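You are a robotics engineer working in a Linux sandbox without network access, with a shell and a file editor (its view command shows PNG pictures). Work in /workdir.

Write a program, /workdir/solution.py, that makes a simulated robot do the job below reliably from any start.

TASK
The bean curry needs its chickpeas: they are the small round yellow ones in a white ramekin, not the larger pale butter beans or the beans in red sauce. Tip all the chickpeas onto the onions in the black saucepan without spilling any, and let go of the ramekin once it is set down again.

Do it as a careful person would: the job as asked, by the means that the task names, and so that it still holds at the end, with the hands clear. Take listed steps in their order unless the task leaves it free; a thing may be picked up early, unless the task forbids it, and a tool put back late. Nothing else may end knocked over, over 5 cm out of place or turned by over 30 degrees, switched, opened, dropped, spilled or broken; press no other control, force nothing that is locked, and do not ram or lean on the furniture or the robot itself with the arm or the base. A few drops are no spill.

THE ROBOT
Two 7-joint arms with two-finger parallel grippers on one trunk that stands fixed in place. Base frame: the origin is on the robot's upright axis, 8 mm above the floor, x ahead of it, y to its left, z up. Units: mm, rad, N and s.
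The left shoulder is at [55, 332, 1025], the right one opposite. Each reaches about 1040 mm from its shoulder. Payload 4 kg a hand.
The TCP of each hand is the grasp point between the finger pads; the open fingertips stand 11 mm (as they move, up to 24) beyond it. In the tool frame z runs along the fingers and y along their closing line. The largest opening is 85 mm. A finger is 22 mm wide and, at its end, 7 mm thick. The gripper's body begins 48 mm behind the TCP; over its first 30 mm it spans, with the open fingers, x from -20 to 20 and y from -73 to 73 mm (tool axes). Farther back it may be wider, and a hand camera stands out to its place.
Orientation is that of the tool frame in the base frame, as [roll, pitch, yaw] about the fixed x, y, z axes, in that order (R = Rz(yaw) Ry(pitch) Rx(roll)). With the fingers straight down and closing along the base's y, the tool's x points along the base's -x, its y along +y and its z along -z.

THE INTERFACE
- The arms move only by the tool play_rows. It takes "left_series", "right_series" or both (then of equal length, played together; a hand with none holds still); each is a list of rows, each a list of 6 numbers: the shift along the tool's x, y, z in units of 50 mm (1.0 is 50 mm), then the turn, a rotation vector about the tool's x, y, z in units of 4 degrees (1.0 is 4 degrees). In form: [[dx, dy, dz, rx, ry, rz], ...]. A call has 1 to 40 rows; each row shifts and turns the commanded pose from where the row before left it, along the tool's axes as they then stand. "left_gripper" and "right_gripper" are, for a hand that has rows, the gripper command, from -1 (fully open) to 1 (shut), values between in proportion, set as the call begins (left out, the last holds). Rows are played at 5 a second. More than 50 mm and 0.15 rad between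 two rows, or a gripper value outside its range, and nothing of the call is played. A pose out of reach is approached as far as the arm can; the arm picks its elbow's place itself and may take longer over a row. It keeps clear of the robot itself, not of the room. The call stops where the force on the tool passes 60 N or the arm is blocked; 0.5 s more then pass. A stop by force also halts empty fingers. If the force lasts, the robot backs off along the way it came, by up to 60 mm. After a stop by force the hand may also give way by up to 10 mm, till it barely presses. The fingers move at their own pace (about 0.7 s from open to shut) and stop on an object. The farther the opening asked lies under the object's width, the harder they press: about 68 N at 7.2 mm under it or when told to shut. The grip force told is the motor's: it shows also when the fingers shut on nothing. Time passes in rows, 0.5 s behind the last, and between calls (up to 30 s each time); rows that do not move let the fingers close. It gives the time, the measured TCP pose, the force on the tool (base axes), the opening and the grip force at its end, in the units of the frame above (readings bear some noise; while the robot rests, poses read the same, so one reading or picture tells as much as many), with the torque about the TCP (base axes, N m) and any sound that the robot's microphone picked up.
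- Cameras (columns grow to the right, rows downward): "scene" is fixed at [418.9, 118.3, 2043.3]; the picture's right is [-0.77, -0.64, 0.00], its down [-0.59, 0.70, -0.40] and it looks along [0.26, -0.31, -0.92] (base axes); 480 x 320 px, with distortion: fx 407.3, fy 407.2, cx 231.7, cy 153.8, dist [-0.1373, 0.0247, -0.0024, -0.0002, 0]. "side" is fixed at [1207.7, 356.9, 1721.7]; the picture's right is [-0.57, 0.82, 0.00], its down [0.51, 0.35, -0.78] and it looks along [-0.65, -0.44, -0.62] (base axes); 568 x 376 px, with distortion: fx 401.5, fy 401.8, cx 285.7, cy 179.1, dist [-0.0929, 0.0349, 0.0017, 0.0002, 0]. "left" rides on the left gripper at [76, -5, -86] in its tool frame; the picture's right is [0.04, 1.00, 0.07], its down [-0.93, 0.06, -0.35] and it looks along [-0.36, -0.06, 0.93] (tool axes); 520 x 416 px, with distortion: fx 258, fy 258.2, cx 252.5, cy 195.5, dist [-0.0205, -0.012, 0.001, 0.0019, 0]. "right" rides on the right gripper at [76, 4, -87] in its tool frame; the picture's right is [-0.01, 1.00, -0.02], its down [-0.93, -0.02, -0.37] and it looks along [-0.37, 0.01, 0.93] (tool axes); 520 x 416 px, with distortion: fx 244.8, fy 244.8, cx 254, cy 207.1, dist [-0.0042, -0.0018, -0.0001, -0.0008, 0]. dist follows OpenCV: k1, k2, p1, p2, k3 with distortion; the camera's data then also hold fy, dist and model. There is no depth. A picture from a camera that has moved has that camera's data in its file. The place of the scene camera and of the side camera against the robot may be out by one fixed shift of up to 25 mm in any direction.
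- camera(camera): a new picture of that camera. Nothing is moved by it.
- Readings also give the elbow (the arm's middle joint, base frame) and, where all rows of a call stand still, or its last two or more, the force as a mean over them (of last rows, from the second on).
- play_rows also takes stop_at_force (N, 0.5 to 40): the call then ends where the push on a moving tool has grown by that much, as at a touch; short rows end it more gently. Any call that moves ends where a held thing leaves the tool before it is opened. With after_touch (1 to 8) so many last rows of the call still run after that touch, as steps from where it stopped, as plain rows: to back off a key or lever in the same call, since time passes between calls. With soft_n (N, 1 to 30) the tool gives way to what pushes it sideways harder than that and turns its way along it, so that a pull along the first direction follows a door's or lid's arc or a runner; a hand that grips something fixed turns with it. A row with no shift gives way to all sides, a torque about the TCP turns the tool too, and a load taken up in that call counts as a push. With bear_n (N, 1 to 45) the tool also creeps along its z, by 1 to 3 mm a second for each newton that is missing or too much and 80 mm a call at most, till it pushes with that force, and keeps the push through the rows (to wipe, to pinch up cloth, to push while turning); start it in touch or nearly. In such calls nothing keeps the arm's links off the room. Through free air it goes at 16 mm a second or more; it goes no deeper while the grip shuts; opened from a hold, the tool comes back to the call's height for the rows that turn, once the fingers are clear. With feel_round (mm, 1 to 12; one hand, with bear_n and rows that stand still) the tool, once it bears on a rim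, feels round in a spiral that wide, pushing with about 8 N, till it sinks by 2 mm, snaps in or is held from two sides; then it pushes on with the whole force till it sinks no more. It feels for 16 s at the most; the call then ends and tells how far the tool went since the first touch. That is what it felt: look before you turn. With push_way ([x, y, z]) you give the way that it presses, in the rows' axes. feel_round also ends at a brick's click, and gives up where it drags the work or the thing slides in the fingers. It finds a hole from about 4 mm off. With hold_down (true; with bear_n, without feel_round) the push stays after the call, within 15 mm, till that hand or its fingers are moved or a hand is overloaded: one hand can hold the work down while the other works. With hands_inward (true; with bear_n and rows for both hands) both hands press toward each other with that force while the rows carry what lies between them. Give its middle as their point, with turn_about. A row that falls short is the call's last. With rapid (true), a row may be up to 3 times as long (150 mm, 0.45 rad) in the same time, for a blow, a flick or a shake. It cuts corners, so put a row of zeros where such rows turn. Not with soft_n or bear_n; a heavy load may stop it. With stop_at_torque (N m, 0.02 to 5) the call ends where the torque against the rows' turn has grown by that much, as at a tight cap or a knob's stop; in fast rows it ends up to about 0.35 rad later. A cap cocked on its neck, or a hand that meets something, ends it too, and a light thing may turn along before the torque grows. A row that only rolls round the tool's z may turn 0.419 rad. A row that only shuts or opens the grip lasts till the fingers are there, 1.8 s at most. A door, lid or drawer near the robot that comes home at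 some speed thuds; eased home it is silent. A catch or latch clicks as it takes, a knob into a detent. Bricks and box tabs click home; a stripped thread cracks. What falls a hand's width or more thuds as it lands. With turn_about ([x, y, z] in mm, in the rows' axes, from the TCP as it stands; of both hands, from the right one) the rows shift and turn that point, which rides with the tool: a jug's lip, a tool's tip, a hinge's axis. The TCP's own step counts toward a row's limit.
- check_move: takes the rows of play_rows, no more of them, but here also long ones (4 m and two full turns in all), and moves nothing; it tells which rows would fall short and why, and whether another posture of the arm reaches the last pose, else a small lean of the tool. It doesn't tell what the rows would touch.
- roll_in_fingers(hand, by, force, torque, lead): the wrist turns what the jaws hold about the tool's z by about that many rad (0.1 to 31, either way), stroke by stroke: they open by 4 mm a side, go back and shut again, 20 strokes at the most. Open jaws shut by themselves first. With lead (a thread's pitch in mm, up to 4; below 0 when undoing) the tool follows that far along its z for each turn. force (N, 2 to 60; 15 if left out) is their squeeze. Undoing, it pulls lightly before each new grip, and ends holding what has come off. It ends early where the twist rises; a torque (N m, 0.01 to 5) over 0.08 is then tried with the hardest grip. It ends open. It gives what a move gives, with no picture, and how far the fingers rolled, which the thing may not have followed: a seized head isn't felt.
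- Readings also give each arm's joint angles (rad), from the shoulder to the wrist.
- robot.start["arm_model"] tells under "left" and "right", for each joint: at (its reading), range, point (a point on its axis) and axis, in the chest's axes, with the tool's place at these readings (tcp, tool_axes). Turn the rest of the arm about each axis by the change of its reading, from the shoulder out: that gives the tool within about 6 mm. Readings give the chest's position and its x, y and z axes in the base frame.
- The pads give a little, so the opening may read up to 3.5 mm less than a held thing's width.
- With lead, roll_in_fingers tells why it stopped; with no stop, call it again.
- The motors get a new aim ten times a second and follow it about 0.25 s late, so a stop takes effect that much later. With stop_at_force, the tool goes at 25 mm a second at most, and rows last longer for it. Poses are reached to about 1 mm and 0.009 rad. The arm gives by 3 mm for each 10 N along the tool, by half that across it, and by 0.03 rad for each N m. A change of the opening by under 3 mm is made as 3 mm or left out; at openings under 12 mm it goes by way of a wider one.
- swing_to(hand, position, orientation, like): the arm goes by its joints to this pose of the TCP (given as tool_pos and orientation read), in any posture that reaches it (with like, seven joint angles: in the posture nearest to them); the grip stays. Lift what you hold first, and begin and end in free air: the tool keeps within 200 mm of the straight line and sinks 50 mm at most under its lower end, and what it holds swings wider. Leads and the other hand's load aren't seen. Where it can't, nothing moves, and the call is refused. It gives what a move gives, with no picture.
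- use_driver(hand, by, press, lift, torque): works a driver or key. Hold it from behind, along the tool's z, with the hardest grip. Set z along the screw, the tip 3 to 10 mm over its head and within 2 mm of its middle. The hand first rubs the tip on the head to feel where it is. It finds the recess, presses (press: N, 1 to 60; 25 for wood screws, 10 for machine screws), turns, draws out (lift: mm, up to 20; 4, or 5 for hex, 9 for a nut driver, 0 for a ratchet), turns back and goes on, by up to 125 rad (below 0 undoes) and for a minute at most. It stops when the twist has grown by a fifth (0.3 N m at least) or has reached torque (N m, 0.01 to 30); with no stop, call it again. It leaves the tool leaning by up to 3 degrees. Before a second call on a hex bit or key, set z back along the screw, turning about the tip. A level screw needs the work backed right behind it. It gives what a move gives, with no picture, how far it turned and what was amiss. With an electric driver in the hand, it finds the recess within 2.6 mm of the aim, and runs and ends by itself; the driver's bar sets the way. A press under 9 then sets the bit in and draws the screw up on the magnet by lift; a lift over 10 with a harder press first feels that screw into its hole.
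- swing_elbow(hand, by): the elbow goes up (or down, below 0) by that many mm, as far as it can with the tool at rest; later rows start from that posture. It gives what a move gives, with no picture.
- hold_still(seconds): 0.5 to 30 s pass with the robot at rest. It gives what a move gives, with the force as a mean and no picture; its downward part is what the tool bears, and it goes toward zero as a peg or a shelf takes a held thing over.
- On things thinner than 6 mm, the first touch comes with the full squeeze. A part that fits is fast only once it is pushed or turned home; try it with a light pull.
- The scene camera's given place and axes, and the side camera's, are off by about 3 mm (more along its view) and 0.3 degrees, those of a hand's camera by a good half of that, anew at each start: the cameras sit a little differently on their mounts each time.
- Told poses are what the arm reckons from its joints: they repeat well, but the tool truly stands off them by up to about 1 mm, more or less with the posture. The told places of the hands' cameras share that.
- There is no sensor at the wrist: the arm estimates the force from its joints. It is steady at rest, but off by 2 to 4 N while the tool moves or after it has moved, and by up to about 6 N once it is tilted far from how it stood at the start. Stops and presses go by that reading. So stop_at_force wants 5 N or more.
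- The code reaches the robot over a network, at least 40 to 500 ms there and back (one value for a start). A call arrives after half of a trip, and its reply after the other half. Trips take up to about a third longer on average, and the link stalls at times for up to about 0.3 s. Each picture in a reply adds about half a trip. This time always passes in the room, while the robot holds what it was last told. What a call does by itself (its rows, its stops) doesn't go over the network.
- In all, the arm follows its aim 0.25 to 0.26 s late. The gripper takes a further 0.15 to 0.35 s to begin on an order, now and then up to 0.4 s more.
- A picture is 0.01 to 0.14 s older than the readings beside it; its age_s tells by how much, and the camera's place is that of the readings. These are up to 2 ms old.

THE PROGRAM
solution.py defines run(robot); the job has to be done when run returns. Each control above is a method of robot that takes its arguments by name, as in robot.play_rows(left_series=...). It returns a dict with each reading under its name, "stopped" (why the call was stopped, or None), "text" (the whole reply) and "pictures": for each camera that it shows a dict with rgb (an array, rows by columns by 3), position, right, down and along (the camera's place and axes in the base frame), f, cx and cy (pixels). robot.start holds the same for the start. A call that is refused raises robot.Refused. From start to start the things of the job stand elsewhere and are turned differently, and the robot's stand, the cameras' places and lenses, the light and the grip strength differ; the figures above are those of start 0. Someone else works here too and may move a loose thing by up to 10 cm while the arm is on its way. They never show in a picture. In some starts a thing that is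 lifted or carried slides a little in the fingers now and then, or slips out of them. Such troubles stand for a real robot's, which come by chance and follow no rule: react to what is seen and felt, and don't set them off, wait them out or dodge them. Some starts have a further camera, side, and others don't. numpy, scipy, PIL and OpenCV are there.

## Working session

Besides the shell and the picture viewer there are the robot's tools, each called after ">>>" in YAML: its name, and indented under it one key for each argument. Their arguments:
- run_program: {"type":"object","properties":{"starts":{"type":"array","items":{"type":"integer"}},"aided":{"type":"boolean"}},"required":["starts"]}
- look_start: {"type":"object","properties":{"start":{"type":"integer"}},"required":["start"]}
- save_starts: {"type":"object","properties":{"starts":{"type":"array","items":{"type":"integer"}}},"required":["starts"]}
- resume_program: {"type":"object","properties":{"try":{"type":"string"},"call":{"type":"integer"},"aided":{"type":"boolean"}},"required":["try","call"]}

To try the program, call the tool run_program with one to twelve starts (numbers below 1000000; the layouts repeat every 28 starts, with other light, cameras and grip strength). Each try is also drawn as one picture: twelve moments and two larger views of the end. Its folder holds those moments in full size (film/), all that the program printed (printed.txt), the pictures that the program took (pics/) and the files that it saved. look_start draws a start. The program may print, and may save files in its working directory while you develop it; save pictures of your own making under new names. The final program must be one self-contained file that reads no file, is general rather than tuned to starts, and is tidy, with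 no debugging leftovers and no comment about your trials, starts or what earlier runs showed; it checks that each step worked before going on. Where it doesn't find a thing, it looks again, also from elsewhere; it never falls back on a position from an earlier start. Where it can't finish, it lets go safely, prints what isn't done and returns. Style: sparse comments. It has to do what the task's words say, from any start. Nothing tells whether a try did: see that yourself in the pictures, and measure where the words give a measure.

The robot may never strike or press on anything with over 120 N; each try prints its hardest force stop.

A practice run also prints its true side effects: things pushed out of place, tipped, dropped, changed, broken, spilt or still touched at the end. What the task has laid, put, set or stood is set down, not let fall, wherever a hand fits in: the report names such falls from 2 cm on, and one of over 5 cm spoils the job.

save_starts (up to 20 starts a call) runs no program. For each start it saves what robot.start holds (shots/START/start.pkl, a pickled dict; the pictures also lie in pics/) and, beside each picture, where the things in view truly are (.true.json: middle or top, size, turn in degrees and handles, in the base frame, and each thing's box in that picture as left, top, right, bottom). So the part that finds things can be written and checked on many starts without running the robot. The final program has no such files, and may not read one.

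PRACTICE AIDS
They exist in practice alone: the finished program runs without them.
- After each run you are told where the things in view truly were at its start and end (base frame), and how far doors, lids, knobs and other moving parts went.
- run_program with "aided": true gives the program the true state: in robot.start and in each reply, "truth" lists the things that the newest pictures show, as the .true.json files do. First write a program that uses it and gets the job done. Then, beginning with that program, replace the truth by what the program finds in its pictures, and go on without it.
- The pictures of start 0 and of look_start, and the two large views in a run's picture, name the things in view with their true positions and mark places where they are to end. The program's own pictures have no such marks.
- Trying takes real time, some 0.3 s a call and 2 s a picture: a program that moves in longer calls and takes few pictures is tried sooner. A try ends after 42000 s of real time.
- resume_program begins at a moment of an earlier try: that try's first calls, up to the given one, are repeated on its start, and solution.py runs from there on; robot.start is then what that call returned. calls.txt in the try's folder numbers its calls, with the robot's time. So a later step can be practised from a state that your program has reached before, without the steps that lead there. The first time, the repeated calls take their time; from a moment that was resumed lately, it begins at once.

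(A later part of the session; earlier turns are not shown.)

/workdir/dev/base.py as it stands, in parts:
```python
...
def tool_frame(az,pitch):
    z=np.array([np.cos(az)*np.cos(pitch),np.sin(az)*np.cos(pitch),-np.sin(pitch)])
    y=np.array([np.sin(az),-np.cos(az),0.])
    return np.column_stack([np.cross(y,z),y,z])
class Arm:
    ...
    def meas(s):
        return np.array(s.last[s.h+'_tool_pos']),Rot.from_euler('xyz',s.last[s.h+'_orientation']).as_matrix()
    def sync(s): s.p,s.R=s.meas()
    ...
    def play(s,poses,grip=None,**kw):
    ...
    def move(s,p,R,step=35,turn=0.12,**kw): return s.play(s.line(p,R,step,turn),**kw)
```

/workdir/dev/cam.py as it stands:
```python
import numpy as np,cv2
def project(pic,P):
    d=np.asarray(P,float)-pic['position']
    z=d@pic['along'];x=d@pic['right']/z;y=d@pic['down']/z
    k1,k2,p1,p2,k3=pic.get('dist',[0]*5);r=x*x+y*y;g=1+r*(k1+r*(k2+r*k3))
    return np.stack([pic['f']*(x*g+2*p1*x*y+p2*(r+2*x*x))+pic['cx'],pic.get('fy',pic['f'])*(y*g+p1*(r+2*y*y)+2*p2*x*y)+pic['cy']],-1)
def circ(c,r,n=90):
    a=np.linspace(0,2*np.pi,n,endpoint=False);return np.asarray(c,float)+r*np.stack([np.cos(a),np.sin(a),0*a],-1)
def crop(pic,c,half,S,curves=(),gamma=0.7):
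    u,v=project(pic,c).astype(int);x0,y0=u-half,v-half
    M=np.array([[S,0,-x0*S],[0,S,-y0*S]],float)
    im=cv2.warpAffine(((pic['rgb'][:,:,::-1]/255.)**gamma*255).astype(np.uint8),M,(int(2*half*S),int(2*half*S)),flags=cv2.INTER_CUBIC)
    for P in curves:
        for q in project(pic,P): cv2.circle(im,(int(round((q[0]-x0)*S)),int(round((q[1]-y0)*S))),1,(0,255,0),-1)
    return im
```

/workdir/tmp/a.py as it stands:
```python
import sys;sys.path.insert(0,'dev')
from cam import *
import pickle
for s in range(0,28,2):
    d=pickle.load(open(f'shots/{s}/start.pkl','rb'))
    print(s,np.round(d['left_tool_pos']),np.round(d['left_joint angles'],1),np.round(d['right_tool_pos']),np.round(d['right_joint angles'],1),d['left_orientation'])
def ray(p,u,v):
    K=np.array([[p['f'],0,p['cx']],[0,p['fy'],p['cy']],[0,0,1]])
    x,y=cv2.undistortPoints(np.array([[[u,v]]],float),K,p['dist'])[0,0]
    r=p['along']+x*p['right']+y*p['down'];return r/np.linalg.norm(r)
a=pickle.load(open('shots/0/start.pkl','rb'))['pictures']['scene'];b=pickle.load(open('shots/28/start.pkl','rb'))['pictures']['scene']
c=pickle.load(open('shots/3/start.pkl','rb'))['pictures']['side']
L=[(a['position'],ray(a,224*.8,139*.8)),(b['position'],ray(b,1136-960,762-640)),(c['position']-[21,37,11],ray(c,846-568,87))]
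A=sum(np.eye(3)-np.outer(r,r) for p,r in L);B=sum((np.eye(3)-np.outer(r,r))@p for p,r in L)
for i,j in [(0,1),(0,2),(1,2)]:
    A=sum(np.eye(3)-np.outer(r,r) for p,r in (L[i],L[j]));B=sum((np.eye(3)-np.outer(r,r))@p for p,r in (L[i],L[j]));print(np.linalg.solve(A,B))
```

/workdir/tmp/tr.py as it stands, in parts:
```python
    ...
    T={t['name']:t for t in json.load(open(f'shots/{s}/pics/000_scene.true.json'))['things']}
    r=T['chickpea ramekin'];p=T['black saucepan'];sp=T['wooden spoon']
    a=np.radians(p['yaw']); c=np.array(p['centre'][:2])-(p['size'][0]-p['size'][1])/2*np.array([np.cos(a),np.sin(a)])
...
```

```bash
cd /workdir; cat > dev/plan.py <<'E'
from scipy import ndimage as ndi
UP=np.array([0,0,1.])
SHOULDER={'left':np.array([55,332,1025.]),'right':np.array([55,-332,1025.])}
def unit(a): return np.array([np.cos(a),np.sin(a),0.])
def box(lo,hi,step=11):
    ax=[np.linspace(a,b,int(np.ceil((b-a)/step))+1) for a,b in zip(lo,hi)]
    P=np.stack(np.meshgrid(*ax,indexing='ij'),-1).reshape(-1,3)
    return P[(np.isclose(P,lo)|np.isclose(P,hi)).any(1)]
def tube(r,z0,z1,step=14):
    return np.vstack([circ([0,0,z],r,int(2*np.pi*r/step)) for z in np.arange(z0,z1+1,step)])
HAND=np.vstack([box([-11,42,-25],[11,52,14]),box([-11,-52,-25],[11,-42,14]),box([-20,42,-48],[20,68,-25]),box([-20,-68,-48],[20,-42,-25]),
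  box([-20,-73,-80],[20,73,-48]),tube(39,-125,-65),tube(43,-260,-130),tube(55,-350,-265,20),box([-59,-19,-120],[-35,19,-73]),box([60,-20,-115],[100,20,-78]),box([35,-47,-168],[83,47,-133])])
CUP=np.vstack([circ([0,0,-58.5*t],41.5-7*t,24) for t in np.linspace(0,1,6)]+[circ([0,0,-58.5],17,10)])
class Relief:
    def __init__(s,pts,margin,lo=(150,-750),n=(270,350),cell=4):
        s.lo=np.array(lo);s.cell=cell;H=np.zeros(n,np.float32);i=s.index(pts,n);np.maximum.at(H,i,pts[:,2])
        k=int(margin//cell);g=np.arange(-k,k+1)*cell;d=margin**2-g[:,None]**2-g[None]**2
        s.H=ndi.grey_dilation(H,footprint=d>=0,structure=np.sqrt(np.maximum(d,0)))
    def index(s,P,n): return tuple(np.clip(np.rint((P[...,k]-s.lo[k])/s.cell).astype(int),0,n[k]-1) for k in (0,1))
    def depth(s,P): return (s.H[s.index(P,s.H.shape)]-P[...,2]).max(-1)
def rod(a,b,r):
    P=np.linspace(a,b,int(np.linalg.norm(b-a)/3));n=np.cross(b-a,UP);n/=np.linalg.norm(n)
    return np.vstack([P+n*t for t in np.arange(-r,r+1,3)])
def pan_points(pan):
    c=pan['c'];u=unit(pan['handle']);a,b=pan['spoon']
    return np.vstack([circ(c,r,260) for r in (111,114,117)]+[rod(c+u*115,c+u*200+UP*28,14),rod(c+u*200+UP*28,c+u*303+UP*28,15),rod(a+UP*8,b+UP*8,9)])
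def pour_frame(az,pitch,alpha,side,tilt):
    b=pitch if tilt>=alpha-pitch else alpha-tilt
    roll=np.arccos(np.clip((np.cos(tilt)-np.sin(alpha)*np.sin(b))/(np.cos(alpha)*np.cos(b)),-1,1))
    return tool_frame(az,b)@Rot.from_rotvec([0,0,side*roll]).as_matrix()
def seg_dist(P,a,b):
    t=np.clip((P-a)@(b-a)/((b-a)@(b-a)),0,1);return np.linalg.norm(P-a-t[...,None]*(b-a),axis=-1)
TILTS=np.radians(np.arange(20,121,10))
def plan_pour(pan,hand,alpha,rim_t,axis_t):
    rel=Relief(pan_points(pan),14);c=pan['c']
    body=np.vstack([HAND,CUP@tool_frame(0,alpha)+rim_t]);best=None
    off=np.array([[x,y,0] for x in range(-60,61,15) for y in range(-60,61,15) if np.hypot(x,y)<=62],float)
    d=c-SHOULDER[hand];az0=np.arctan2(d[1],d[0])
    for daz in np.radians([0,-12,12,-25,25,-40,40]):
      for pitch in np.radians([15,20]):
        for side in (1,-1):
            Rs=[pour_frame(az0+daz,pitch,alpha,side,t) for t in TILTS]
            a=Rs[6]@axis_t;out=np.array([a[0],a[1],0]);out/=np.linalg.norm(out)
            low=a*a[2]-UP;lip=Rs[6]@rim_t+41*low/np.linalg.norm(low)
            xy=(c+off-lip)*[1,1,0]
            Z=np.array([rel.depth(xy[:,None]+(body@R.T)[None]) for R in Rs])
            Z=np.maximum(Z,c[2]+25)
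            W=np.array([np.linalg.norm(xy+z[:,None]*UP-R[:,2]*310-SHOULDER[hand],axis=1) for R,z in zip(Rs,Z)])
            S=(c+off)[:,None]+out*np.array([0,25,50])[:,None]
            sp=seg_dist(S[...,:2],pan['spoon'][0][:2],pan['spoon'][1][:2]).min(1)
            ecc=np.linalg.norm(off+out*35,axis=1)
            h=Z[3:9].mean(0)+lip[2]-c[2]
            cost=h*0.6+ecc**2/50+np.maximum(0,55-sp)*1.0+np.maximum(0,W.max(0)-680)*1.0+abs(daz)*15+1000*(W.max(0)>722)+np.maximum(0,400-W.min(0))
            i=cost.argmin()
            if best is None or cost[i]<best['cost']:
                best=dict(cost=cost[i],az=az0+daz,daz=daz,pitch=pitch,side=side,xy=xy[i],Z=Z[:,i],h=h[i],ecc=ecc[i],sp=sp[i],W=W[:,i].max(),off=off[i])
    return best
def true_pan(T):
    p=T['black saucepan'];s=T['wooden spoon'];a=np.radians(p['yaw'])
    c=np.array(p['centre'])-91.5*unit(a);c[2]=p['foot_top_z'][0]+119
    m=np.array(s['centre']);u=np.array(s['handles'][0])-m;u/=np.linalg.norm(u)
    return dict(c=c,handle=a,spoon=(m-157*u,m+157*u))
E
cat dev/base.py dev/cam.py dev/plan.py > tmp/a.py; cat >> tmp/a.py <<'E'
import json,time
al=np.radians(35);G=tool_frame(0,al)
for s in range(28):
    T={t['name']:t for t in json.load(open(f'shots/{s}/pics/000_scene.true.json'))['things']}
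    pan=true_pan(T)
    for h in ('left','right'):
        t=time.time();b=plan_pour(pan,h,al,G.T@[5,0,23.5],G.T@UP)
        w=np.linalg.norm(np.array(T['chickpea ramekin']['centre'])-G[:,2]*315-SHOULDER[h])
        print(s,h[0],int(w),{k:(int(v) if k not in('daz','pitch') else int(round(np.degrees(v)))) for k,v in b.items() if k not in('xy','Z','off','az')},round(time.time()-t,1))
E
python3 tmp/a.py | tr -d "':{}"
```

```text
0 l 608 cost 64, daz -12, pitch 15, side -1, h 11, ecc 2, sp 34, W 714 0.6
0 r 639 cost 8, daz 0, pitch 20, side 1, h 5, ecc 16, sp 54, W 471 0.6
1 l 622 cost 20, daz 12, pitch 20, side -1, h 12, ecc 14, sp 49, W 615 0.7
1 r 567 cost 45, daz 25, pitch 20, side -1, h 11, ecc 16, sp 27, W 418 0.6
2 l 601 cost 89, daz 0, pitch 15, side -1, h 19, ecc 21, sp 19, W 714 0.6
2 r 620 cost 14, daz -12, pitch 20, side -1, h -1, ecc 25, sp 58, W 492 0.6
3 l 624 cost 73, daz 12, pitch 15, side 1, h 28, ecc 26, sp 48, W 712 0.6
3 r 694 cost 11, daz 12, pitch 20, side -1, h -5, ecc 21, sp 53, W 593 0.7
4 l 595 cost 43, daz -12, pitch 15, side -1, h 0, ecc 17, sp 49, W 709 0.6
4 r 568 cost 19, daz 0, pitch 20, side 1, h 6, ecc 13, sp 50, W 407 0.6
5 l 635 cost 23, daz 12, pitch 20, side -1, h 12, ecc 14, sp 45, W 570 0.6
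5 r 641 cost 46, daz -40, pitch 20, side 1, h -5, ecc 22, sp 25, W 440 0.6
6 l 569 cost 22, daz -12, pitch 20, side -1, h 15, ecc 9, sp 46, W 553 0.6
6 r 770 cost 16, daz 0, pitch 20, side 1, h 9, ecc 8, sp 45, W 495 0.6
7 l 576 cost 24, daz -25, pitch 20, side -1, h 15, ecc 12, sp 49, W 567 0.6
7 r 646 cost 18, daz 0, pitch 20, side 1, h 10, ecc 11, sp 45, W 434 0.6
8 l 498 cost 13, daz 0, pitch 20, side 1, h 4, ecc 20, sp 52, W 587 0.6
8 r 676 cost 28, daz 40, pitch 20, side -1, h 11, ecc 10, sp 46, W 481 0.6
9 l 625 cost 24, daz -25, pitch 20, side -1, h 16, ecc 19, sp 56, W 549 0.6
9 r 641 cost 19, daz 0, pitch 20, side 1, h 18, ecc 15, sp 51, W 423 0.6
10 l 616 cost 19, daz 12, pitch 20, side -1, h 16, ecc 15, sp 52, W 605 0.6
10 r 589 cost 33, daz -40, pitch 20, side -1, h 12, ecc 5, sp 39, W 414 0.6
11 l 463 cost 27, daz -40, pitch 20, side 1, h 6, ecc 22, sp 51, W 608 0.6
11 r 709 cost 37, daz 25, pitch 20, side -1, h 12, ecc 20, sp 40, W 423 0.6
12 l 586 cost 21, daz -12, pitch 20, side -1, h 19, ecc 18, sp 56, W 520 0.6
12 r 628 cost 27, daz -12, pitch 20, side 1, h 14, ecc 16, sp 47, W 418 0.6
13 l 624 cost 29, daz 0, pitch 15, side 1, h 26, ecc 22, sp 51, W 671 0.6
13 r 673 cost 12, daz 12, pitch 20, side -1, h -2, ecc 20, sp 52, W 534 0.6
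14 l 629 cost 14, daz 0, pitch 20, side -1, h 12, ecc 10, sp 49, W 569 0.6
14 r 628 cost 31, daz -12, pitch 20, side 1, h 16, ecc 19, sp 43, W 420 0.6
15 l 574 cost 9, daz 0, pitch 20, side 1, h 2, ecc 19, sp 56, W 618 0.6
15 r 668 cost 27, daz -40, pitch 15, side 1, h 3, ecc 27, sp 56, W 455 0.6
16 l 538 cost 12, daz 0, pitch 20, side 1, h 1, ecc 23, sp 56, W 566 0.6
16 r 734 cost 28, daz 40, pitch 20, side -1, h 12, ecc 14, sp 48, W 514 0.6
17 l 544 cost 25, daz 0, pitch 20, side -1, h 18, ecc 14, sp 45, W 532 0.6
17 r 691 cost 30, daz 40, pitch 20, side 1, h 18, ecc 15, sp 51, W 424 0.6
18 l 611 cost 47, daz 0, pitch 15, side -1, h 20, ecc 20, sp 33, W 685 0.6
18 r 655 cost 11, daz 0, pitch 20, side -1, h 0, ecc 15, sp 48, W 497 0.6
19 l 572 cost 27, daz -25, pitch 15, side 1, h 5, ecc 29, sp 55, W 638 0.6
19 r 655 cost 19, daz 12, pitch 20, side -1, h 16, ecc 17, sp 55, W 423 0.6
20 l 532 cost 21, daz -25, pitch 20, side 1, h 12, ecc 19, sp 56, W 632 0.6
20 r 612 cost 26, daz 25, pitch 20, side -1, h 18, ecc 16, sp 54, W 414 0.6
21 l 582 cost 9, daz 0, pitch 20, side 1, h 5, ecc 17, sp 55, W 666 0.6
21 r 595 cost 22, daz -40, pitch 20, side 1, h 2, ecc 22, sp 56, W 462 0.6
22 l 543 cost 26, daz 25, pitch 20, side 1, h 11, ecc 9, sp 43, W 523 0.6
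22 r 667 cost 21, daz -12, pitch 20, side 1, h 11, ecc 14, sp 47, W 471 0.6
23 l 593 cost 26, daz 0, pitch 20, side 1, h 18, ecc 16, sp 45, W 680 0.6
23 r 689 cost 19, daz 25, pitch 20, side -1, h 0, ecc 12, sp 44, W 617 0.6
24 l 607 cost 21, daz 12, pitch 20, side 1, h 16, ecc 17, sp 52, W 588 0.6
24 r 697 cost 24, daz 0, pitch 20, side 1, h 18, ecc 15, sp 46, W 499 0.6
25 l 589 cost 26, daz -40, pitch 20, side -1, h 12, ecc 13, sp 49, W 647 0.6
25 r 683 cost 20, daz 0, pitch 20, side 1, h 19, ecc 16, sp 51, W 505 0.6
26 l 615 cost 23, daz 25, pitch 20, side 1, h 12, ecc 9, sp 47, W 612 0.6
26 r 696 cost 23, daz 0, pitch 20, side 1, h 18, ecc 15, sp 48, W 511 0.6
27 l 499 cost 27, daz 0, pitch 20, side 1, h 17, ecc 15, sp 42, W 631 0.6
27 r 717 cost 15, daz 12, pitch 20, side -1, h -2, ecc 16, sp 45, W 578 0.6
```

```bash
cd /workdir; cat > dev/aided.py <<'E'
def run(robot):
    d=np.radians;T={};pics=[];T0={}
    def upd(r,tag=''):
        for t in r['truth']:
            n=t['name']
            if n in T and np.linalg.norm(np.array(t['centre'])-T[n]['centre'])>2.5 and n not in('chickpea ramekin','teaspoon'): print('MOVED',tag,n,T[n]['centre'],t['centre'])
            T[n]=t
    upd(robot.start)
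    A={h:Arm(robot,h) for h in('left','right')}
    def snap(cam,tag):
        r=robot.camera(camera=cam);upd(r,tag);pics.append((tag,cam,r['pictures'][cam],{k:v for k,v in r.items() if k!='pictures'}));return r
    def swing(h,p,R,like):
        r=robot.swing_to(hand=h,position=p,orientation=list(Rot.from_matrix(R).as_euler('xyz')),like=like);A[h].last=r;A[h].sync();print(h,r['time'],r[h+'_joint angles'],r['stopped']);upd(r,'swing')
    for h in A: A[h].move(A[h].p+[-20,0,130],A[h].R)
    swing('left',[470,250,1260],tool_frame(d(-15),d(40)),[0.3,0.1,0,1.7,0,0.5,0])
    swing('right',[480,-330,1280],tool_frame(d(15),d(35)),[0,-0.1,0,1.7,0,0.5,0])
    snap('left','s0');snap('right','s1')
    A['left'].move([570,70,1240],tool_frame(d(-15),d(42)));snap('left','s2')
    al=d(35);G=tool_frame(0,al);rim_t=G.T@[5,0,23.5];ax_t=G.T@UP
    pan=true_pan(T);pl={h:plan_pour(pan,h,al,rim_t,ax_t) for h in A}
    h='left' if pl['left']['cost']<pl['right']['cost']+22 else 'right';o='right' if h=='left' else 'left'
    a=A[h];print(h,pl[h])
    if o=='right':A[o].move([400,-500,1280],tool_frame(d(35),d(25)))
    else:A[o].move([420,380,1280],tool_frame(d(-40),d(20)))
    cup=lambda:np.array(T['chickpea ramekin']['centre'])
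    def state(tag):
        upd(a.last,tag);p,R=a.meas();t=T['chickpea ramekin'];print('CUP',tag,t['centre'],'in hand',(R.T@(cup()-p)).round(1),t['tilt'],t['yaw'],a.last[h+'_grip_width'],a.last[h+'_grip_force'],[l for l in a.last['text'].split('\n') if not l.startswith(('left','right','chest','time'))])
    az=d(-3) if h=='left' else d(0);R=tool_frame(az,al)
    grasp=lambda:cup()+[0,0,29.3]-R@rim_t
    top=pan['c'][2]+130
    q=grasp()-R[:,2]*110;a.move([q[0],q[1],top],R);snap(h,'high');state('high')
    a.move(grasp()-R[:,2]*110+[0,0,20],R);snap(h,'hover');state('hover')
    a.move(grasp()-R[:,2]*65,R,step=20);snap(h,'near');state('near')
    g=grasp();a.move(g,R,step=8);snap(h,'in');state('in')
    a.play([(a.p,a.R)]*6,grip=1);snap(h,'shut');state('shut')
    a.move(g+[0,0,25],R,step=6);snap(h,'lift');state('lift')
    a.move([g[0],g[1],top],R,step=20);snap(h,'top');state('top');snap(o,'watch')
    pan=true_pan(T);b=plan_pour(pan,h,al,rim_t,ax_t)
    Rs=[pour_frame(b['az'],b['pitch'],al,b['side'],t) for t in TILTS]
    R0=tool_frame(b['az'],d(25))
    a.move(b['xy']+UP*top,R0,step=20,turn=0.06);snap(h,'over');state('over')
    Z=ndi.maximum_filter1d(b['Z'],3)
    for t,z,Q in zip(TILTS,Z,Rs):
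        a.move(b['xy']+UP*z,Q,step=15,turn=0.035)
        if round(np.degrees(t)) in(20,50,70,90,120): snap(h,'pour%d'%round(np.degrees(t)))
        state('pour%d'%round(np.degrees(t)))
    snap(o,'poured');snap('side','poured')
    for z,Q in list(zip(Z,Rs))[::-1][1::3]: a.move(b['xy']+UP*max(Z.max()+10,z),Q)
    a.move(b['xy']+UP*top,R0);snap(h,'after');state('after')
    a.move([g[0],g[1],top],R);state('back')
    a.move(g+[0,0,12],R,step=25);snap(h,'down');state('down')
    a.move(g-[0,0,6],R,step=2,stop_at_force=7);state('touch')
    a.play([(a.p,a.R)]*6,grip=-1);state('open')
    a.move(a.p-R[:,2]*80,R,step=12);snap(h,'out');state('out')
    a.move([a.p[0],a.p[1],top],R);snap(h,'end');snap(o,'end');state('end')
    pickle.dump(pics,open('pics.pkl','wb'))
E
cat dev/base.py dev/cam.py dev/plan.py dev/aided.py > solution.py
```

```text
(no output)
```

>>> run_program:
  starts: [0,1]
  aided: true

```text
start 0: the program ran to its end; ended at 113 s after 60 calls; force stops 0; side effects: none; picture: runs/004_start0/film.png
truly, at the start (base frame, mm): chickpea ramekin middle [835.0, 29.0, 921.0], turned 1.0 degrees; black saucepan middle [720.0, -269.0, 1008.0], turned 95.0 degrees; small glass bowl middle [616.0, 191.0, 910.0], turned -126.0 degrees; wooden spoon middle [731.0, -291.0, 1024.0], turned -128.0 degrees; baked bean ramekin middle [713.0, 253.0, 921.0], turned -105.0 degrees; kitchen scale tare button middle [471.0, 671.0, 911.0], slid to -0.0 (shut 0.0, open 2.0); small burner cap middle [716.0, -448.0, 916.0], turned -91.0 degrees; small burner crown middle [716.0, -448.0, 907.0], turned -91.0 degrees; large burner cap middle [721.0, -193.0, 917.0], turned 40.0 degrees; dishwasher start button middle [372.0, 565.0, 763.0], slid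 to -0.0 (shut 0.0, open 2.0); large burner crown middle [721.0, -193.0, 907.0], turned -91.0 degrees
truly, at the end (base frame, mm): chickpea ramekin middle [837.0, 29.0, 921.0], turned 0.0 degrees; black saucepan middle [720.0, -269.0, 1008.0], turned 95.0 degrees; pepper mill head middle [906.0, 147.0, 998.0], turned to -0.0 degrees (shut 0.0, open 360.0); white side plate middle [663.0, 53.0, 901.0], turned -91.0 degrees; pepper mill middle [906.0, 147.0, 937.0], turned -51.0 degrees; salt shaker middle [956.0, 89.0, 931.0], turned -113.0 degrees; butter bean ramekin middle [838.0, 217.0, 921.0], turned -71.0 degrees; kettle lid middle [1089.0, 96.0, 1107.0], turned to -0.0 degrees (shut 0.0, open 82.0); large burner cap middle [721.0, -193.0, 917.0], turned 40.0 degrees; wide pan support middle [836.0, -194.0, 915.0], turned -91.0 degrees; baked bean ramekin middle [713.0, 253.0, 921.0], turned -105.0 degrees; small glass bowl middle [616.0, 191.0, 910.0], turned -126.0 degrees; large burner crown middle [721.0, -193.0, 907.0], turned -91.0 degrees; wooden spoon middle [731.0, -291.0, 1024.0], turned -128.0 degrees; glass jug middle [937.0, 274.0, 948.0], turned -95.0 degrees; white kettle middle [1098.0, 77.0, 1005.0], turned -63.0 degrees
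truly, parts that move: kitchen scale tare button slides from 0 (shut) to 2 (open) mm: -0 at the start, -0 to -0 on the way, -0 at the end; dishwasher start button slides from 0 (shut) to 2 (open) mm: -0 at the start, -0 to -0 on the way, -0 at the end; pepper mill head turns from 0 (shut) to 360 (open) degrees: -0 at the start, -0 to -0 on the way, -0 at the end; kettle lid turns from 0 (shut) to 82 (open) degrees: -0 at the start, -0 to -0 on the way, -0 at the end; front left ring knob turns from 0 (shut) to 160 (open) degrees: 0 at the start, 0 to 0 on the way, 0 at the end; front right ring knob turns from 0 (shut) to 160 (open) degrees: 0 at the start, 0 to 0 on the way, 0 at the end; back left ring knob turns from 0 (shut) to 160 (open) degrees: 0 at the start, 0 to 0 on the way, 0 at the end; back right ring knob turns from 0 (shut) to 160 (open) degrees: 0 at the start, 0 to 0 on the way, 0 at the end
.408, 0.141, 1.796, -0.143, -0.279, -2.637] F [3.6, 1.0, -2.2] 77.5 None []
CUP pour120 [780.0, -319.0, 1115.0] in hand [ 0.7 -1.1  9.4] 120 -25.0 77.5 65.9 []
t 86.2 err [-1.   0.7 -0.3] [-0.005 -0.004  0.005] q [0.262, 0.4, 0.286, 1.787, 0.03, -0.248, -2.494] F [3.2, 0.7, -2.1] 77.5 None []
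t 88.4 err [-0.6  0.3 -0.3] [-0.002 -0.003  0.001] q [0.393, 0.415, 0.471, 1.791, 0.265, -0.26, -2.032] F [3.0, 1.3, -2.1] 77.5 None []
t 90.4 err [-0.9  0.7 -0.8] [ 0.002 -0.003 -0.001] q [0.532, 0.447, 0.672, 1.796, 0.506, -0.293, -1.681] F [2.6, 2.5, -2.6] 77.5 None []
t 92.4 err [-0.5  0.8 -0. ] [ 0.    -0.005  0.001] q [0.644, 0.487, 0.848, 1.794, 0.705, -0.333, -1.246] F [2.9, -0.5, -2.5] 77.5 None []
t 94.6 err [-0.8  0.6 -0.2] [ 0.005 -0.003 -0.001] q [-0.117, 0.344, -0.232, 1.58, 1.059, 0.182, -1.042] F [2.7, 1.0, -3.0] 77.5 None []
CUP after [780.0, -318.0, 1181.0] in hand [1.2 0.6 9.1] 10 -2.0 77.5 65.5 []
t 98.0 err [-1.3  0.8 -0.5] [-0.006  0.    -0.001] q [0.531, 0.894, -0.358, 0.478, 0.932, 1.068, -0.798] F [2.0, 0.7, -1.8] 77.5 None []
CUP back [837.0, 29.0, 1179.0] in hand [1.1 0.7 9.4] 0 0.0 77.5 65.6 []
t 101.0 err [-1.9  1.  -1.1] [ 0.002 -0.004  0.   ] q [0.553, 0.983, -0.124, 1.066, 1.276, 0.588, -1.52] F [2.8, 0.9, -2.2] 77.5 None []
CUP down [837.0, 29.0, 933.0] in hand [ 1.3  1.  10. ] 0 0.0 77.5 65.9 []
t 104.3 err [-1.5  1.2  4.5] [ 0.002 -0.002  0.001] q [0.562, 0.998, -0.101, 1.075, 1.293, 0.569, -1.559] F [1.2, 1.1, 0.7] 77.5 stopped in row 9 (right hand): the force on the tool changed by as much as was asked; the commanded pose now lies on the row's line, as far along as the tool got []
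CUP touch [837.0, 29.0, 921.0] in hand [1.4 1.2 9.4] 0 0.0 77.5 65.7 ["stopped in row 9 (right hand): the force on the tool changed by as much as was asked; the commanded pose now lies on the row's line, as far along as the tool got"]
t 106.7 err [ 0.  -0.1  0. ] [ 0.002 -0.    -0.001] q [0.562, 0.998, -0.101, 1.075, 1.293, 0.569, -1.559] F [1.2, 1.1, 0.3] 85.1 None []
CUP open [837.0, 29.0, 921.0] in hand [1.4 1.1 9.4] 0 0.0 85.1 0.0 []
t 108.9 err [-0.5 -0.4 -0.4] [ 0.004 -0.002  0.   ] q [0.635, 0.82, -0.068, 1.299, 1.323, 0.592, -1.667] F [3.2, 1.0, -2.4] 85.1 None []
CUP out [837.0, 29.0, 921.0] in hand [ 2.1  1.1 89.6] 0 0.0 85.1 0.1 []
t 111.7 err [ 0.5 -0.4 -0.6] [ 0.002 -0.003  0.001] q [0.541, 0.695, -0.319, 0.866, 0.969, 0.976, -1.014] F [2.7, 1.7, -0.6] 85.1 None []
CUP end [837.0, 29.0, 921.0] in hand [-172.2    1.4  211.2] 0 0.0 85.1 0.1 []

start 1: the program ran to its end; ended at 96 s after 60 calls; force stops 0; side effects: none; picture: runs/004_start1/film.png
truly, at the start (base frame, mm): chickpea ramekin middle [798.0, -49.0, 929.0], turned -85.0 degrees; black saucepan middle [674.0, -333.0, 1016.0], turned -37.0 degrees; wooden spoon middle [650.0, -327.0, 1032.0], turned 100.0 degrees; small glass bowl middle [605.0, 218.0, 918.0], turned -145.0 degrees; small burner cap middle [640.0, -483.0, 924.0], turned -96.0 degrees; small burner crown middle [640.0, -483.0, 915.0], turned -96.0 degrees; large burner cap middle [669.0, -230.0, 925.0], turned 35.0 degrees; large burner crown middle [669.0, -230.0, 915.0], turned -96.0 degrees; kitchen scale tare button middle [503.0, 653.0, 918.0], slid to -0.0 (shut 0.0, open 2.0); dishwasher start button middle [394.0, 557.0, 770.0], slid to -0.0 (shut 0.0, open 2.0); baked bean ramekin middle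 [731.0, 215.0, 929.0], turned -117.0 degrees; teaspoon middle [571.0, -360.0, 756.0], turned -6.0 degrees; front right ring knob middle [621.0, -625.0, 917.0], turned to 0.0 degrees (shut 0.0, open 160.0); teaspoon middle [566.0, -399.0, 756.0], turned -6.0 degrees; spoon middle [579.0, -287.0, 757.0], turned -6.0 degrees; cutlery drawer middle [626.0, -287.0, 765.0], slid to 60.1 (shut 0.0, open 380.0)
truly, at the end (base frame, mm): chickpea ramekin middle [837.0, -59.0, 929.0], turned -89.0 degrees; black saucepan middle [674.0, -333.0, 1016.0], turned -37.0 degrees; wooden spoon middle [650.0, -327.0, 1032.0], turned 100.0 degrees; salt shaker middle [882.0, 4.0, 937.0], turned -101.0 degrees; kettle lid middle [1063.0, 22.0, 1115.0], turned to -0.0 degrees (shut 0.0, open 82.0); wide pan support middle [783.0, -242.0, 923.0], turned -96.0 degrees; pepper mill head middle [931.0, 116.0, 1006.0], turned to -0.0 degrees (shut 0.0, open 360.0); large burner cap middle [669.0, -230.0, 925.0], turned 35.0 degrees; white side plate middle [645.0, 40.0, 909.0], turned -86.0 degrees; large burner crown middle [669.0, -230.0, 915.0], turned -96.0 degrees; butter bean ramekin middle [835.0, 143.0, 929.0], turned -155.0 degrees; pepper mill middle [931.0, 116.0, 944.0], turned -64.0 degrees; back left burner cap middle [934.0, -262.0, 924.0], turned 38.0 degrees; back left burner crown middle [934.0, -262.0, 915.0], turned -96.0 degrees; white kettle middle [1070.0, 2.0, 1012.0], turned -68.0 degrees; baked bean ramekin middle [731.0, 215.0, 929.0], turned -117.0 degrees
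truly, parts that move: kitchen scale tare button slides from 0 (shut) to 2 (open) mm: -0 at the start, -0 to -0 on the way, -0 at the end; dishwasher start button slides from 0 (shut) to 2 (open) mm: -0 at the start, -0 to -0 on the way, -0 at the end; front right ring knob turns from 0 (shut) to 160 (open) degrees: 0 at the start, 0 to 0 on the way, 0 at the end; cutlery drawer slides from 0 (shut) to 380 (open) mm: 60.1 at the start, 60.1 to 60.1 on the way, 60.1 at the end; pepper mill head turns from 0 (shut) to 360 (open) degrees: -0 at the start, -0 to -0 on the way, -0 at the end; kettle lid turns from 0 (shut) to 82 (open) degrees: -0 at the start, -0 to -0 on the way, -0 at the end; kettle switch turns from 0 (shut) to 14 (open) degrees: 0 at the start, 0 to 0 on the way, 0 at the end; front left ring knob turns from 0 (shut) to 160 (open) degrees: 0 at the start, 0 to 0 on the way, 0 at the end
6.4 51.2 []
t 68.8 err [-0.1  0.3 -0.8] [-0.     0.006  0.   ] q [0.747, 1.583, -2.414, 1.168, 3.004, 1.501, -3.061] F [2.2, -2.6, -1.1] 76.4 None []
CUP pour110 [587.0, -340.0, 1130.0] in hand [3.3 0.2 8.3] 112 28.0 76.4 51.2 []
t 71.6 err [6.5 4.8 3.5] [0.069 0.013 0.177] q [0.798, 1.614, -2.632, 1.154, 3.061, 1.511, -3.06] F [0.6, -1.1, -1.3] 76.4 None []
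CUP pour120 [593.0, -336.0, 1134.0] in hand [3.1 0.6 8.2] 116 30.0 76.4 51.0 []
t 73.3 err [4.  2.1 2.9] [ 0.056 -0.012  0.167] q [0.735, 1.552, -2.459, 1.134, 2.93, 1.489, -2.833] F [1.0, -1.7, -1.6] 76.4 None []
t 75.3 err [4.7 2.3 2.7] [ 0.029 -0.043  0.167] q [0.618, 1.431, -2.135, 1.129, 2.669, 1.4, -2.302] F [0.5, -0.5, -2.4] 76.4 None []
t 77.1 err [4.2 2.1 3. ] [-0.005 -0.057  0.166] q [0.574, 1.354, -1.976, 1.127, 2.532, 1.333, -1.751] F [2.7, -0.7, -3.0] 75.2 None []
t 78.8 err [3.8 2.  3.1] [-0.04  -0.043  0.166] q [0.545, 1.276, -1.82, 1.124, 2.409, 1.262, -1.147] F [3.9, 0.5, -1.4] 75.2 None []
t 80.2 err [ 0.4 -3.9  2.4] [-0.036 -0.035  0.172] q [0.639, 1.154, -1.785, 0.874, 2.213, 1.271, -0.719] F [0.8, 0.2, -2.3] 75.2 None []
CUP after [588.0, -349.0, 1196.0] in hand [ 7.  -0.4  8. ] 10 -124.0 75.2 57.4 []
t 83.8 err [ 20.8 -37.2  49.5] [-0.022  0.058  0.174] q [0.679, 1.049, -1.752, 0.035, 2.295, 1.239, -0.417] F [0.6, -2.4, -0.4] 75.2 None []
CUP back [824.0, -87.0, 1242.0] in hand [ 6.6 -0.8  7.9] 11 -91.0 75.2 56.8 []
t 86.6 err [38.3 -6.4 52.1] [-0.023  0.059  0.175] q [0.204, 1.403, -1.672, 1.012, 2.409, 1.316, -1.031] F [3.2, -2.2, -1.6] 75.2 None []
CUP down [841.0, -57.0, 1001.0] in hand [ 7.  -0.   7.2] 11 -91.0 75.2 57.1 []
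t 89.2 err [39.7 -3.9 53.4] [-0.023  0.056  0.175] q [0.194, 1.431, -1.674, 1.031, 2.435, 1.312, -1.047] F [1.4, -1.7, -0.6] 75.2 None []
CUP touch [843.0, -54.0, 984.0] in hand [ 7.  -0.6  7.9] 11 -91.0 75.2 57.1 []
t 91.3 err [39.6 -4.  53.4] [-0.023  0.056  0.175] q [0.194, 1.431, -1.674, 1.031, 2.435, 1.312, -1.047] F [1.5, -0.6, 0.3] 85.3 None []
CUP open [837.0, -59.0, 929.0] in hand [-41.1  12.5  32.3] 0 -89.0 85.3 0.0 []
t 93.5 err [37.2 -1.6 49.6] [-0.023  0.056  0.175] q [0.152, 1.351, -1.702, 1.265, 2.382, 1.497, -1.145] F [1.1, -2.1, -1.9] 85.3 None []
CUP out [837.0, -59.0, 929.0] in hand [-40.9  12.4 112.3] 0 -89.0 85.3 0.1 []
t 95.6 err [ 21.9 -28.7  46.8] [-0.021  0.051  0.174] q [0.4, 1.051, -1.798, 0.709, 2.244, 1.534, -0.747] F [1.5, -1.5, 1.3] 85.3 None []
CUP end [837.0, -59.0, 929.0] in hand [-216.5   11.9  237.2] 0 -89.0 85.3 0.0 []
```

```bash
cd /workdir; cut -c1-150 runs/004_start1/printed.txt | sed 's/err.*q \[/q [/' | head -48; python3 tmp/pm.py runs/004_start0; python3 -c "
import cv2;i=cv2.imread('/workdir/tmp/m.png');print(i.shape)"; cat > tmp/pm.py <<'E'
import sys,glob,cv2,numpy as np
fs=sorted(glob.glob(sys.argv[1]+'/pics/*.png'))
fs=[f for f in fs if '/000_' not in f]
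if len(sys.argv)>2: fs=[f for f in fs if any(k in f.split('/')[-1] for k in sys.argv[2:])]
ims=[]
for f in fs:
    o=cv2.resize(cv2.imread(f),(390,312),interpolation=cv2.INTER_AREA)
    cv2.putText(o,f.split('/')[-1],(5,20),0,0.6,(0,255,0),1);ims.append(o)
while len(ims)%5: ims.append(ims[0]*0)
cv2.imwrite('tmp/m.png',np.vstack([np.hstack(ims[i:i+5]) for i in range(0,len(ims),5)]))
E
python3 tmp/pm.py runs/004_start0
```

```text
t 1.5 q [1.843, -0.36, 1.223, 1.183, 0.382, 2.053, 2.681] F [0.2, 0.5, 0.2] 85.3 None []
t 2.9 q [-1.97, -0.239, -1.442, 1.133, -0.267, 2.023, -2.73] F [-1.8, -0.1, -1.2] 85.3 None []
left 10.5 [-0.009, -0.314, -0.058, 1.775, -0.243, 0.833, 0.288] None
right 20.7 [0.18, -0.34, 0.319, 1.784, -0.344, 0.813, 0.555] None
t 23.6 q [0.058, 0.122, -0.634, 1.459, 0.503, 0.841, -0.592] F [1.5, 0.1, -0.8] 85.3 None []
left {'cost': np.float64(20.68412898615294), 'az': np.float64(-0.6312800846793964), 'daz': np.float64(0.20943951023931956), 'pitch': np.float64(0.3490
       1092.54591029, 1117.97066675, 1121.7592775 , 1121.32688259,
       1119.28406184, 1120.76683388, 1135.65357375]), 'h': np.float64(12.828687554542284), 'ecc': np.float64(14.40856155880061), 'sp': np.float64(49.3
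t 26.3 q [0.787, -0.607, 1.314, 1.62, -0.478, 1.246, 1.295] F [-0.5, -0.8, -0.1] 85.3 None []
t 28.2 q [0.52, 0.583, -0.443, 1.068, 1.072, 0.983, -1.129] F [1.8, -2.1, 0.6] 85.3 None []
CUP high [798.0, -49.0, 929.0] in hand [-158.     2.1  228.5] 0 -85.0 85.3 0.0 []
t 30.1 q [0.59, 0.684, -0.26, 1.436, 1.41, 0.703, -1.688] F [2.5, -0.6, 0.9] 85.3 None []
CUP hover [798.0, -49.0, 929.0] in hand [-17.2   2.4 129. ] 0 -85.0 85.3 0.0 []
t 32.2 q [0.585, 0.799, -0.216, 1.365, 1.473, 0.648, -1.738] F [1.7, -0.6, 0.0] 85.3 None []
CUP near [798.0, -49.0, 929.0] in hand [-0.9  1.2 72. ] 0 -85.0 85.3 0.0 []
t 34.7 q [0.55, 0.939, -0.204, 1.199, 1.459, 0.602, -1.67] F [0.6, -2.5, -0.1] 85.3 None []
CUP in [798.0, -49.0, 929.0] in hand [-0.4  1.9  7.1] 0 -85.0 85.3 0.1 []
t 37.3 q [0.55, 0.937, -0.202, 1.199, 1.461, 0.602, -1.67] F [1.4, -1.8, -0.6] 78.0 None []
CUP shut [799.0, -48.0, 929.0] in hand [-0.6  0.1  7.9] 0 -85.0 78.0 60.7 []
t 39.2 q [0.538, 0.908, -0.232, 1.18, 1.401, 0.627, -1.585] F [0.1, -2.1, -1.8] 78.0 None []
CUP lift [799.0, -48.0, 954.0] in hand [-0.7  0.2  8.4] 0 -84.0 78.0 61.0 []
t 42.4 q [0.506, 0.801, -0.464, 0.672, 1.03, 1.03, -0.888] F [2.1, -0.5, -4.1] 78.0 None []
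CUP top [798.0, -50.0, 1184.0] in hand [-1.   0.8  8.1] 0 -85.0 78.0 60.6 []
t 47.4 q [0.833, 0.744, -0.497, 0.955, 1.267, 0.688, -1.094] F [1.1, -0.8, -1.0] 77.1 None []
CUP over [585.0, -343.0, 1187.0] in hand [ 0.9 -0.1  7.6] 8 -118.0 77.1 56.2 []
t 49.9 q [0.909, 0.766, -0.278, 1.23, 1.759, 0.529, -2.019] F [0.3, -1.3, -0.8] 77.1 None []
CUP pour20 [586.0, -343.0, 1100.0] in hand [0.6 0.2 8.4] 18 -112.0 77.1 56.2 []
t 52.3 q [0.894, 0.768, -0.302, 1.232, 1.78, 0.534, -2.274] F [0.7, -1.9, -1.8] 77.1 None []
CUP pour30 [586.0, -343.0, 1100.0] in hand [0.5 0.9 8. ] 28 -106.0 77.1 55.7 []
t 54.3 q [0.881, 0.771, -0.33, 1.227, 1.768, 0.546, -2.473] F [-0.5, -3.4, -3.5] 77.1 None []
CUP pour40 [587.0, -342.0, 1101.0] in hand [1.8 0.1 8.1] 39 -98.0 77.1 55.9 []
t 56.2 q [0.869, 0.775, -0.351, 1.23, 1.789, 0.555, -2.697] F [1.4, -2.2, -1.7] 77.1 None []
CUP pour50 [586.0, -342.0, 1100.0] in hand [1.  0.2 7.8] 49 -88.0 77.1 55.6 []
t 58.4 q [0.859, 0.764, -0.382, 1.204, 1.737, 0.572, -2.829] F [1.7, -1.5, -5.0] 77.1 None []
CUP pour60 [587.0, -342.0, 1115.0] in hand [1.1 0.6 8.6] 59 -73.0 77.1 56.0 []
t 60.4 q [0.846, 0.763, -0.403, 1.203, 1.735, 0.576, -3.032] F [1.6, -1.0, -2.8] 76.4 None []
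CUP pour70 [588.0, -340.0, 1119.0] in hand [3.3 0.6 8.4] 70 -52.0 76.4 51.1 []
t 62.5 q [0.578, 1.0, -1.162, 1.18, 2.101, 0.972, -3.051] F [0.3, 0.4, -2.3] 76.4 None []
CUP pour80 [588.0, -340.0, 1119.0] in hand [3.2 0.4 8. ] 80 -25.0 76.4 51.4 []
t 64.5 q [0.545, 1.244, -1.639, 1.182, 2.412, 1.239, -3.06] F [1.1, -2.1, -2.7] 76.4 None []
CUP pour90 [588.0, -339.0, 1118.0] in hand [4.  0.5 8.3] 90 -1.0 76.4 51.0 []
t 66.7 q [0.613, 1.454, -2.028, 1.19, 2.717, 1.41, -3.063] F [2.5, -0.6, -2.2] 76.4 None []
CUP pour100 [587.0, -340.0, 1117.0] in hand [3.4 0.7 8.6] 101 16.0 76.4 51.2 []
t 68.8 q [0.747, 1.583, -2.414, 1.168, 3.004, 1.501, -3.061] F [2.2, -2.6, -1.1] 76.4 None []
CUP pour110 [587.0, -340.0, 1130.0] in hand [3.3 0.2 8.3] 112 28.0 76.4 51.2 []
t 71.6 q [0.798, 1.614, -2.632, 1.154, 3.061, 1.511, -3.06] F [0.6, -1.1, -1.3] 76.4 None []
CUP pour120 [593.0, -336.0, 1134.0] in hand [3.1 0.6 8.2] 116 30.0 76.4 51.0 []
t 73.3 q [0.735, 1.552, -2.459, 1.134, 2.93, 1.489, -2.833] F [1.0, -1.7, -1.6] 76.4 None []
(3328, 1704, 3)
```

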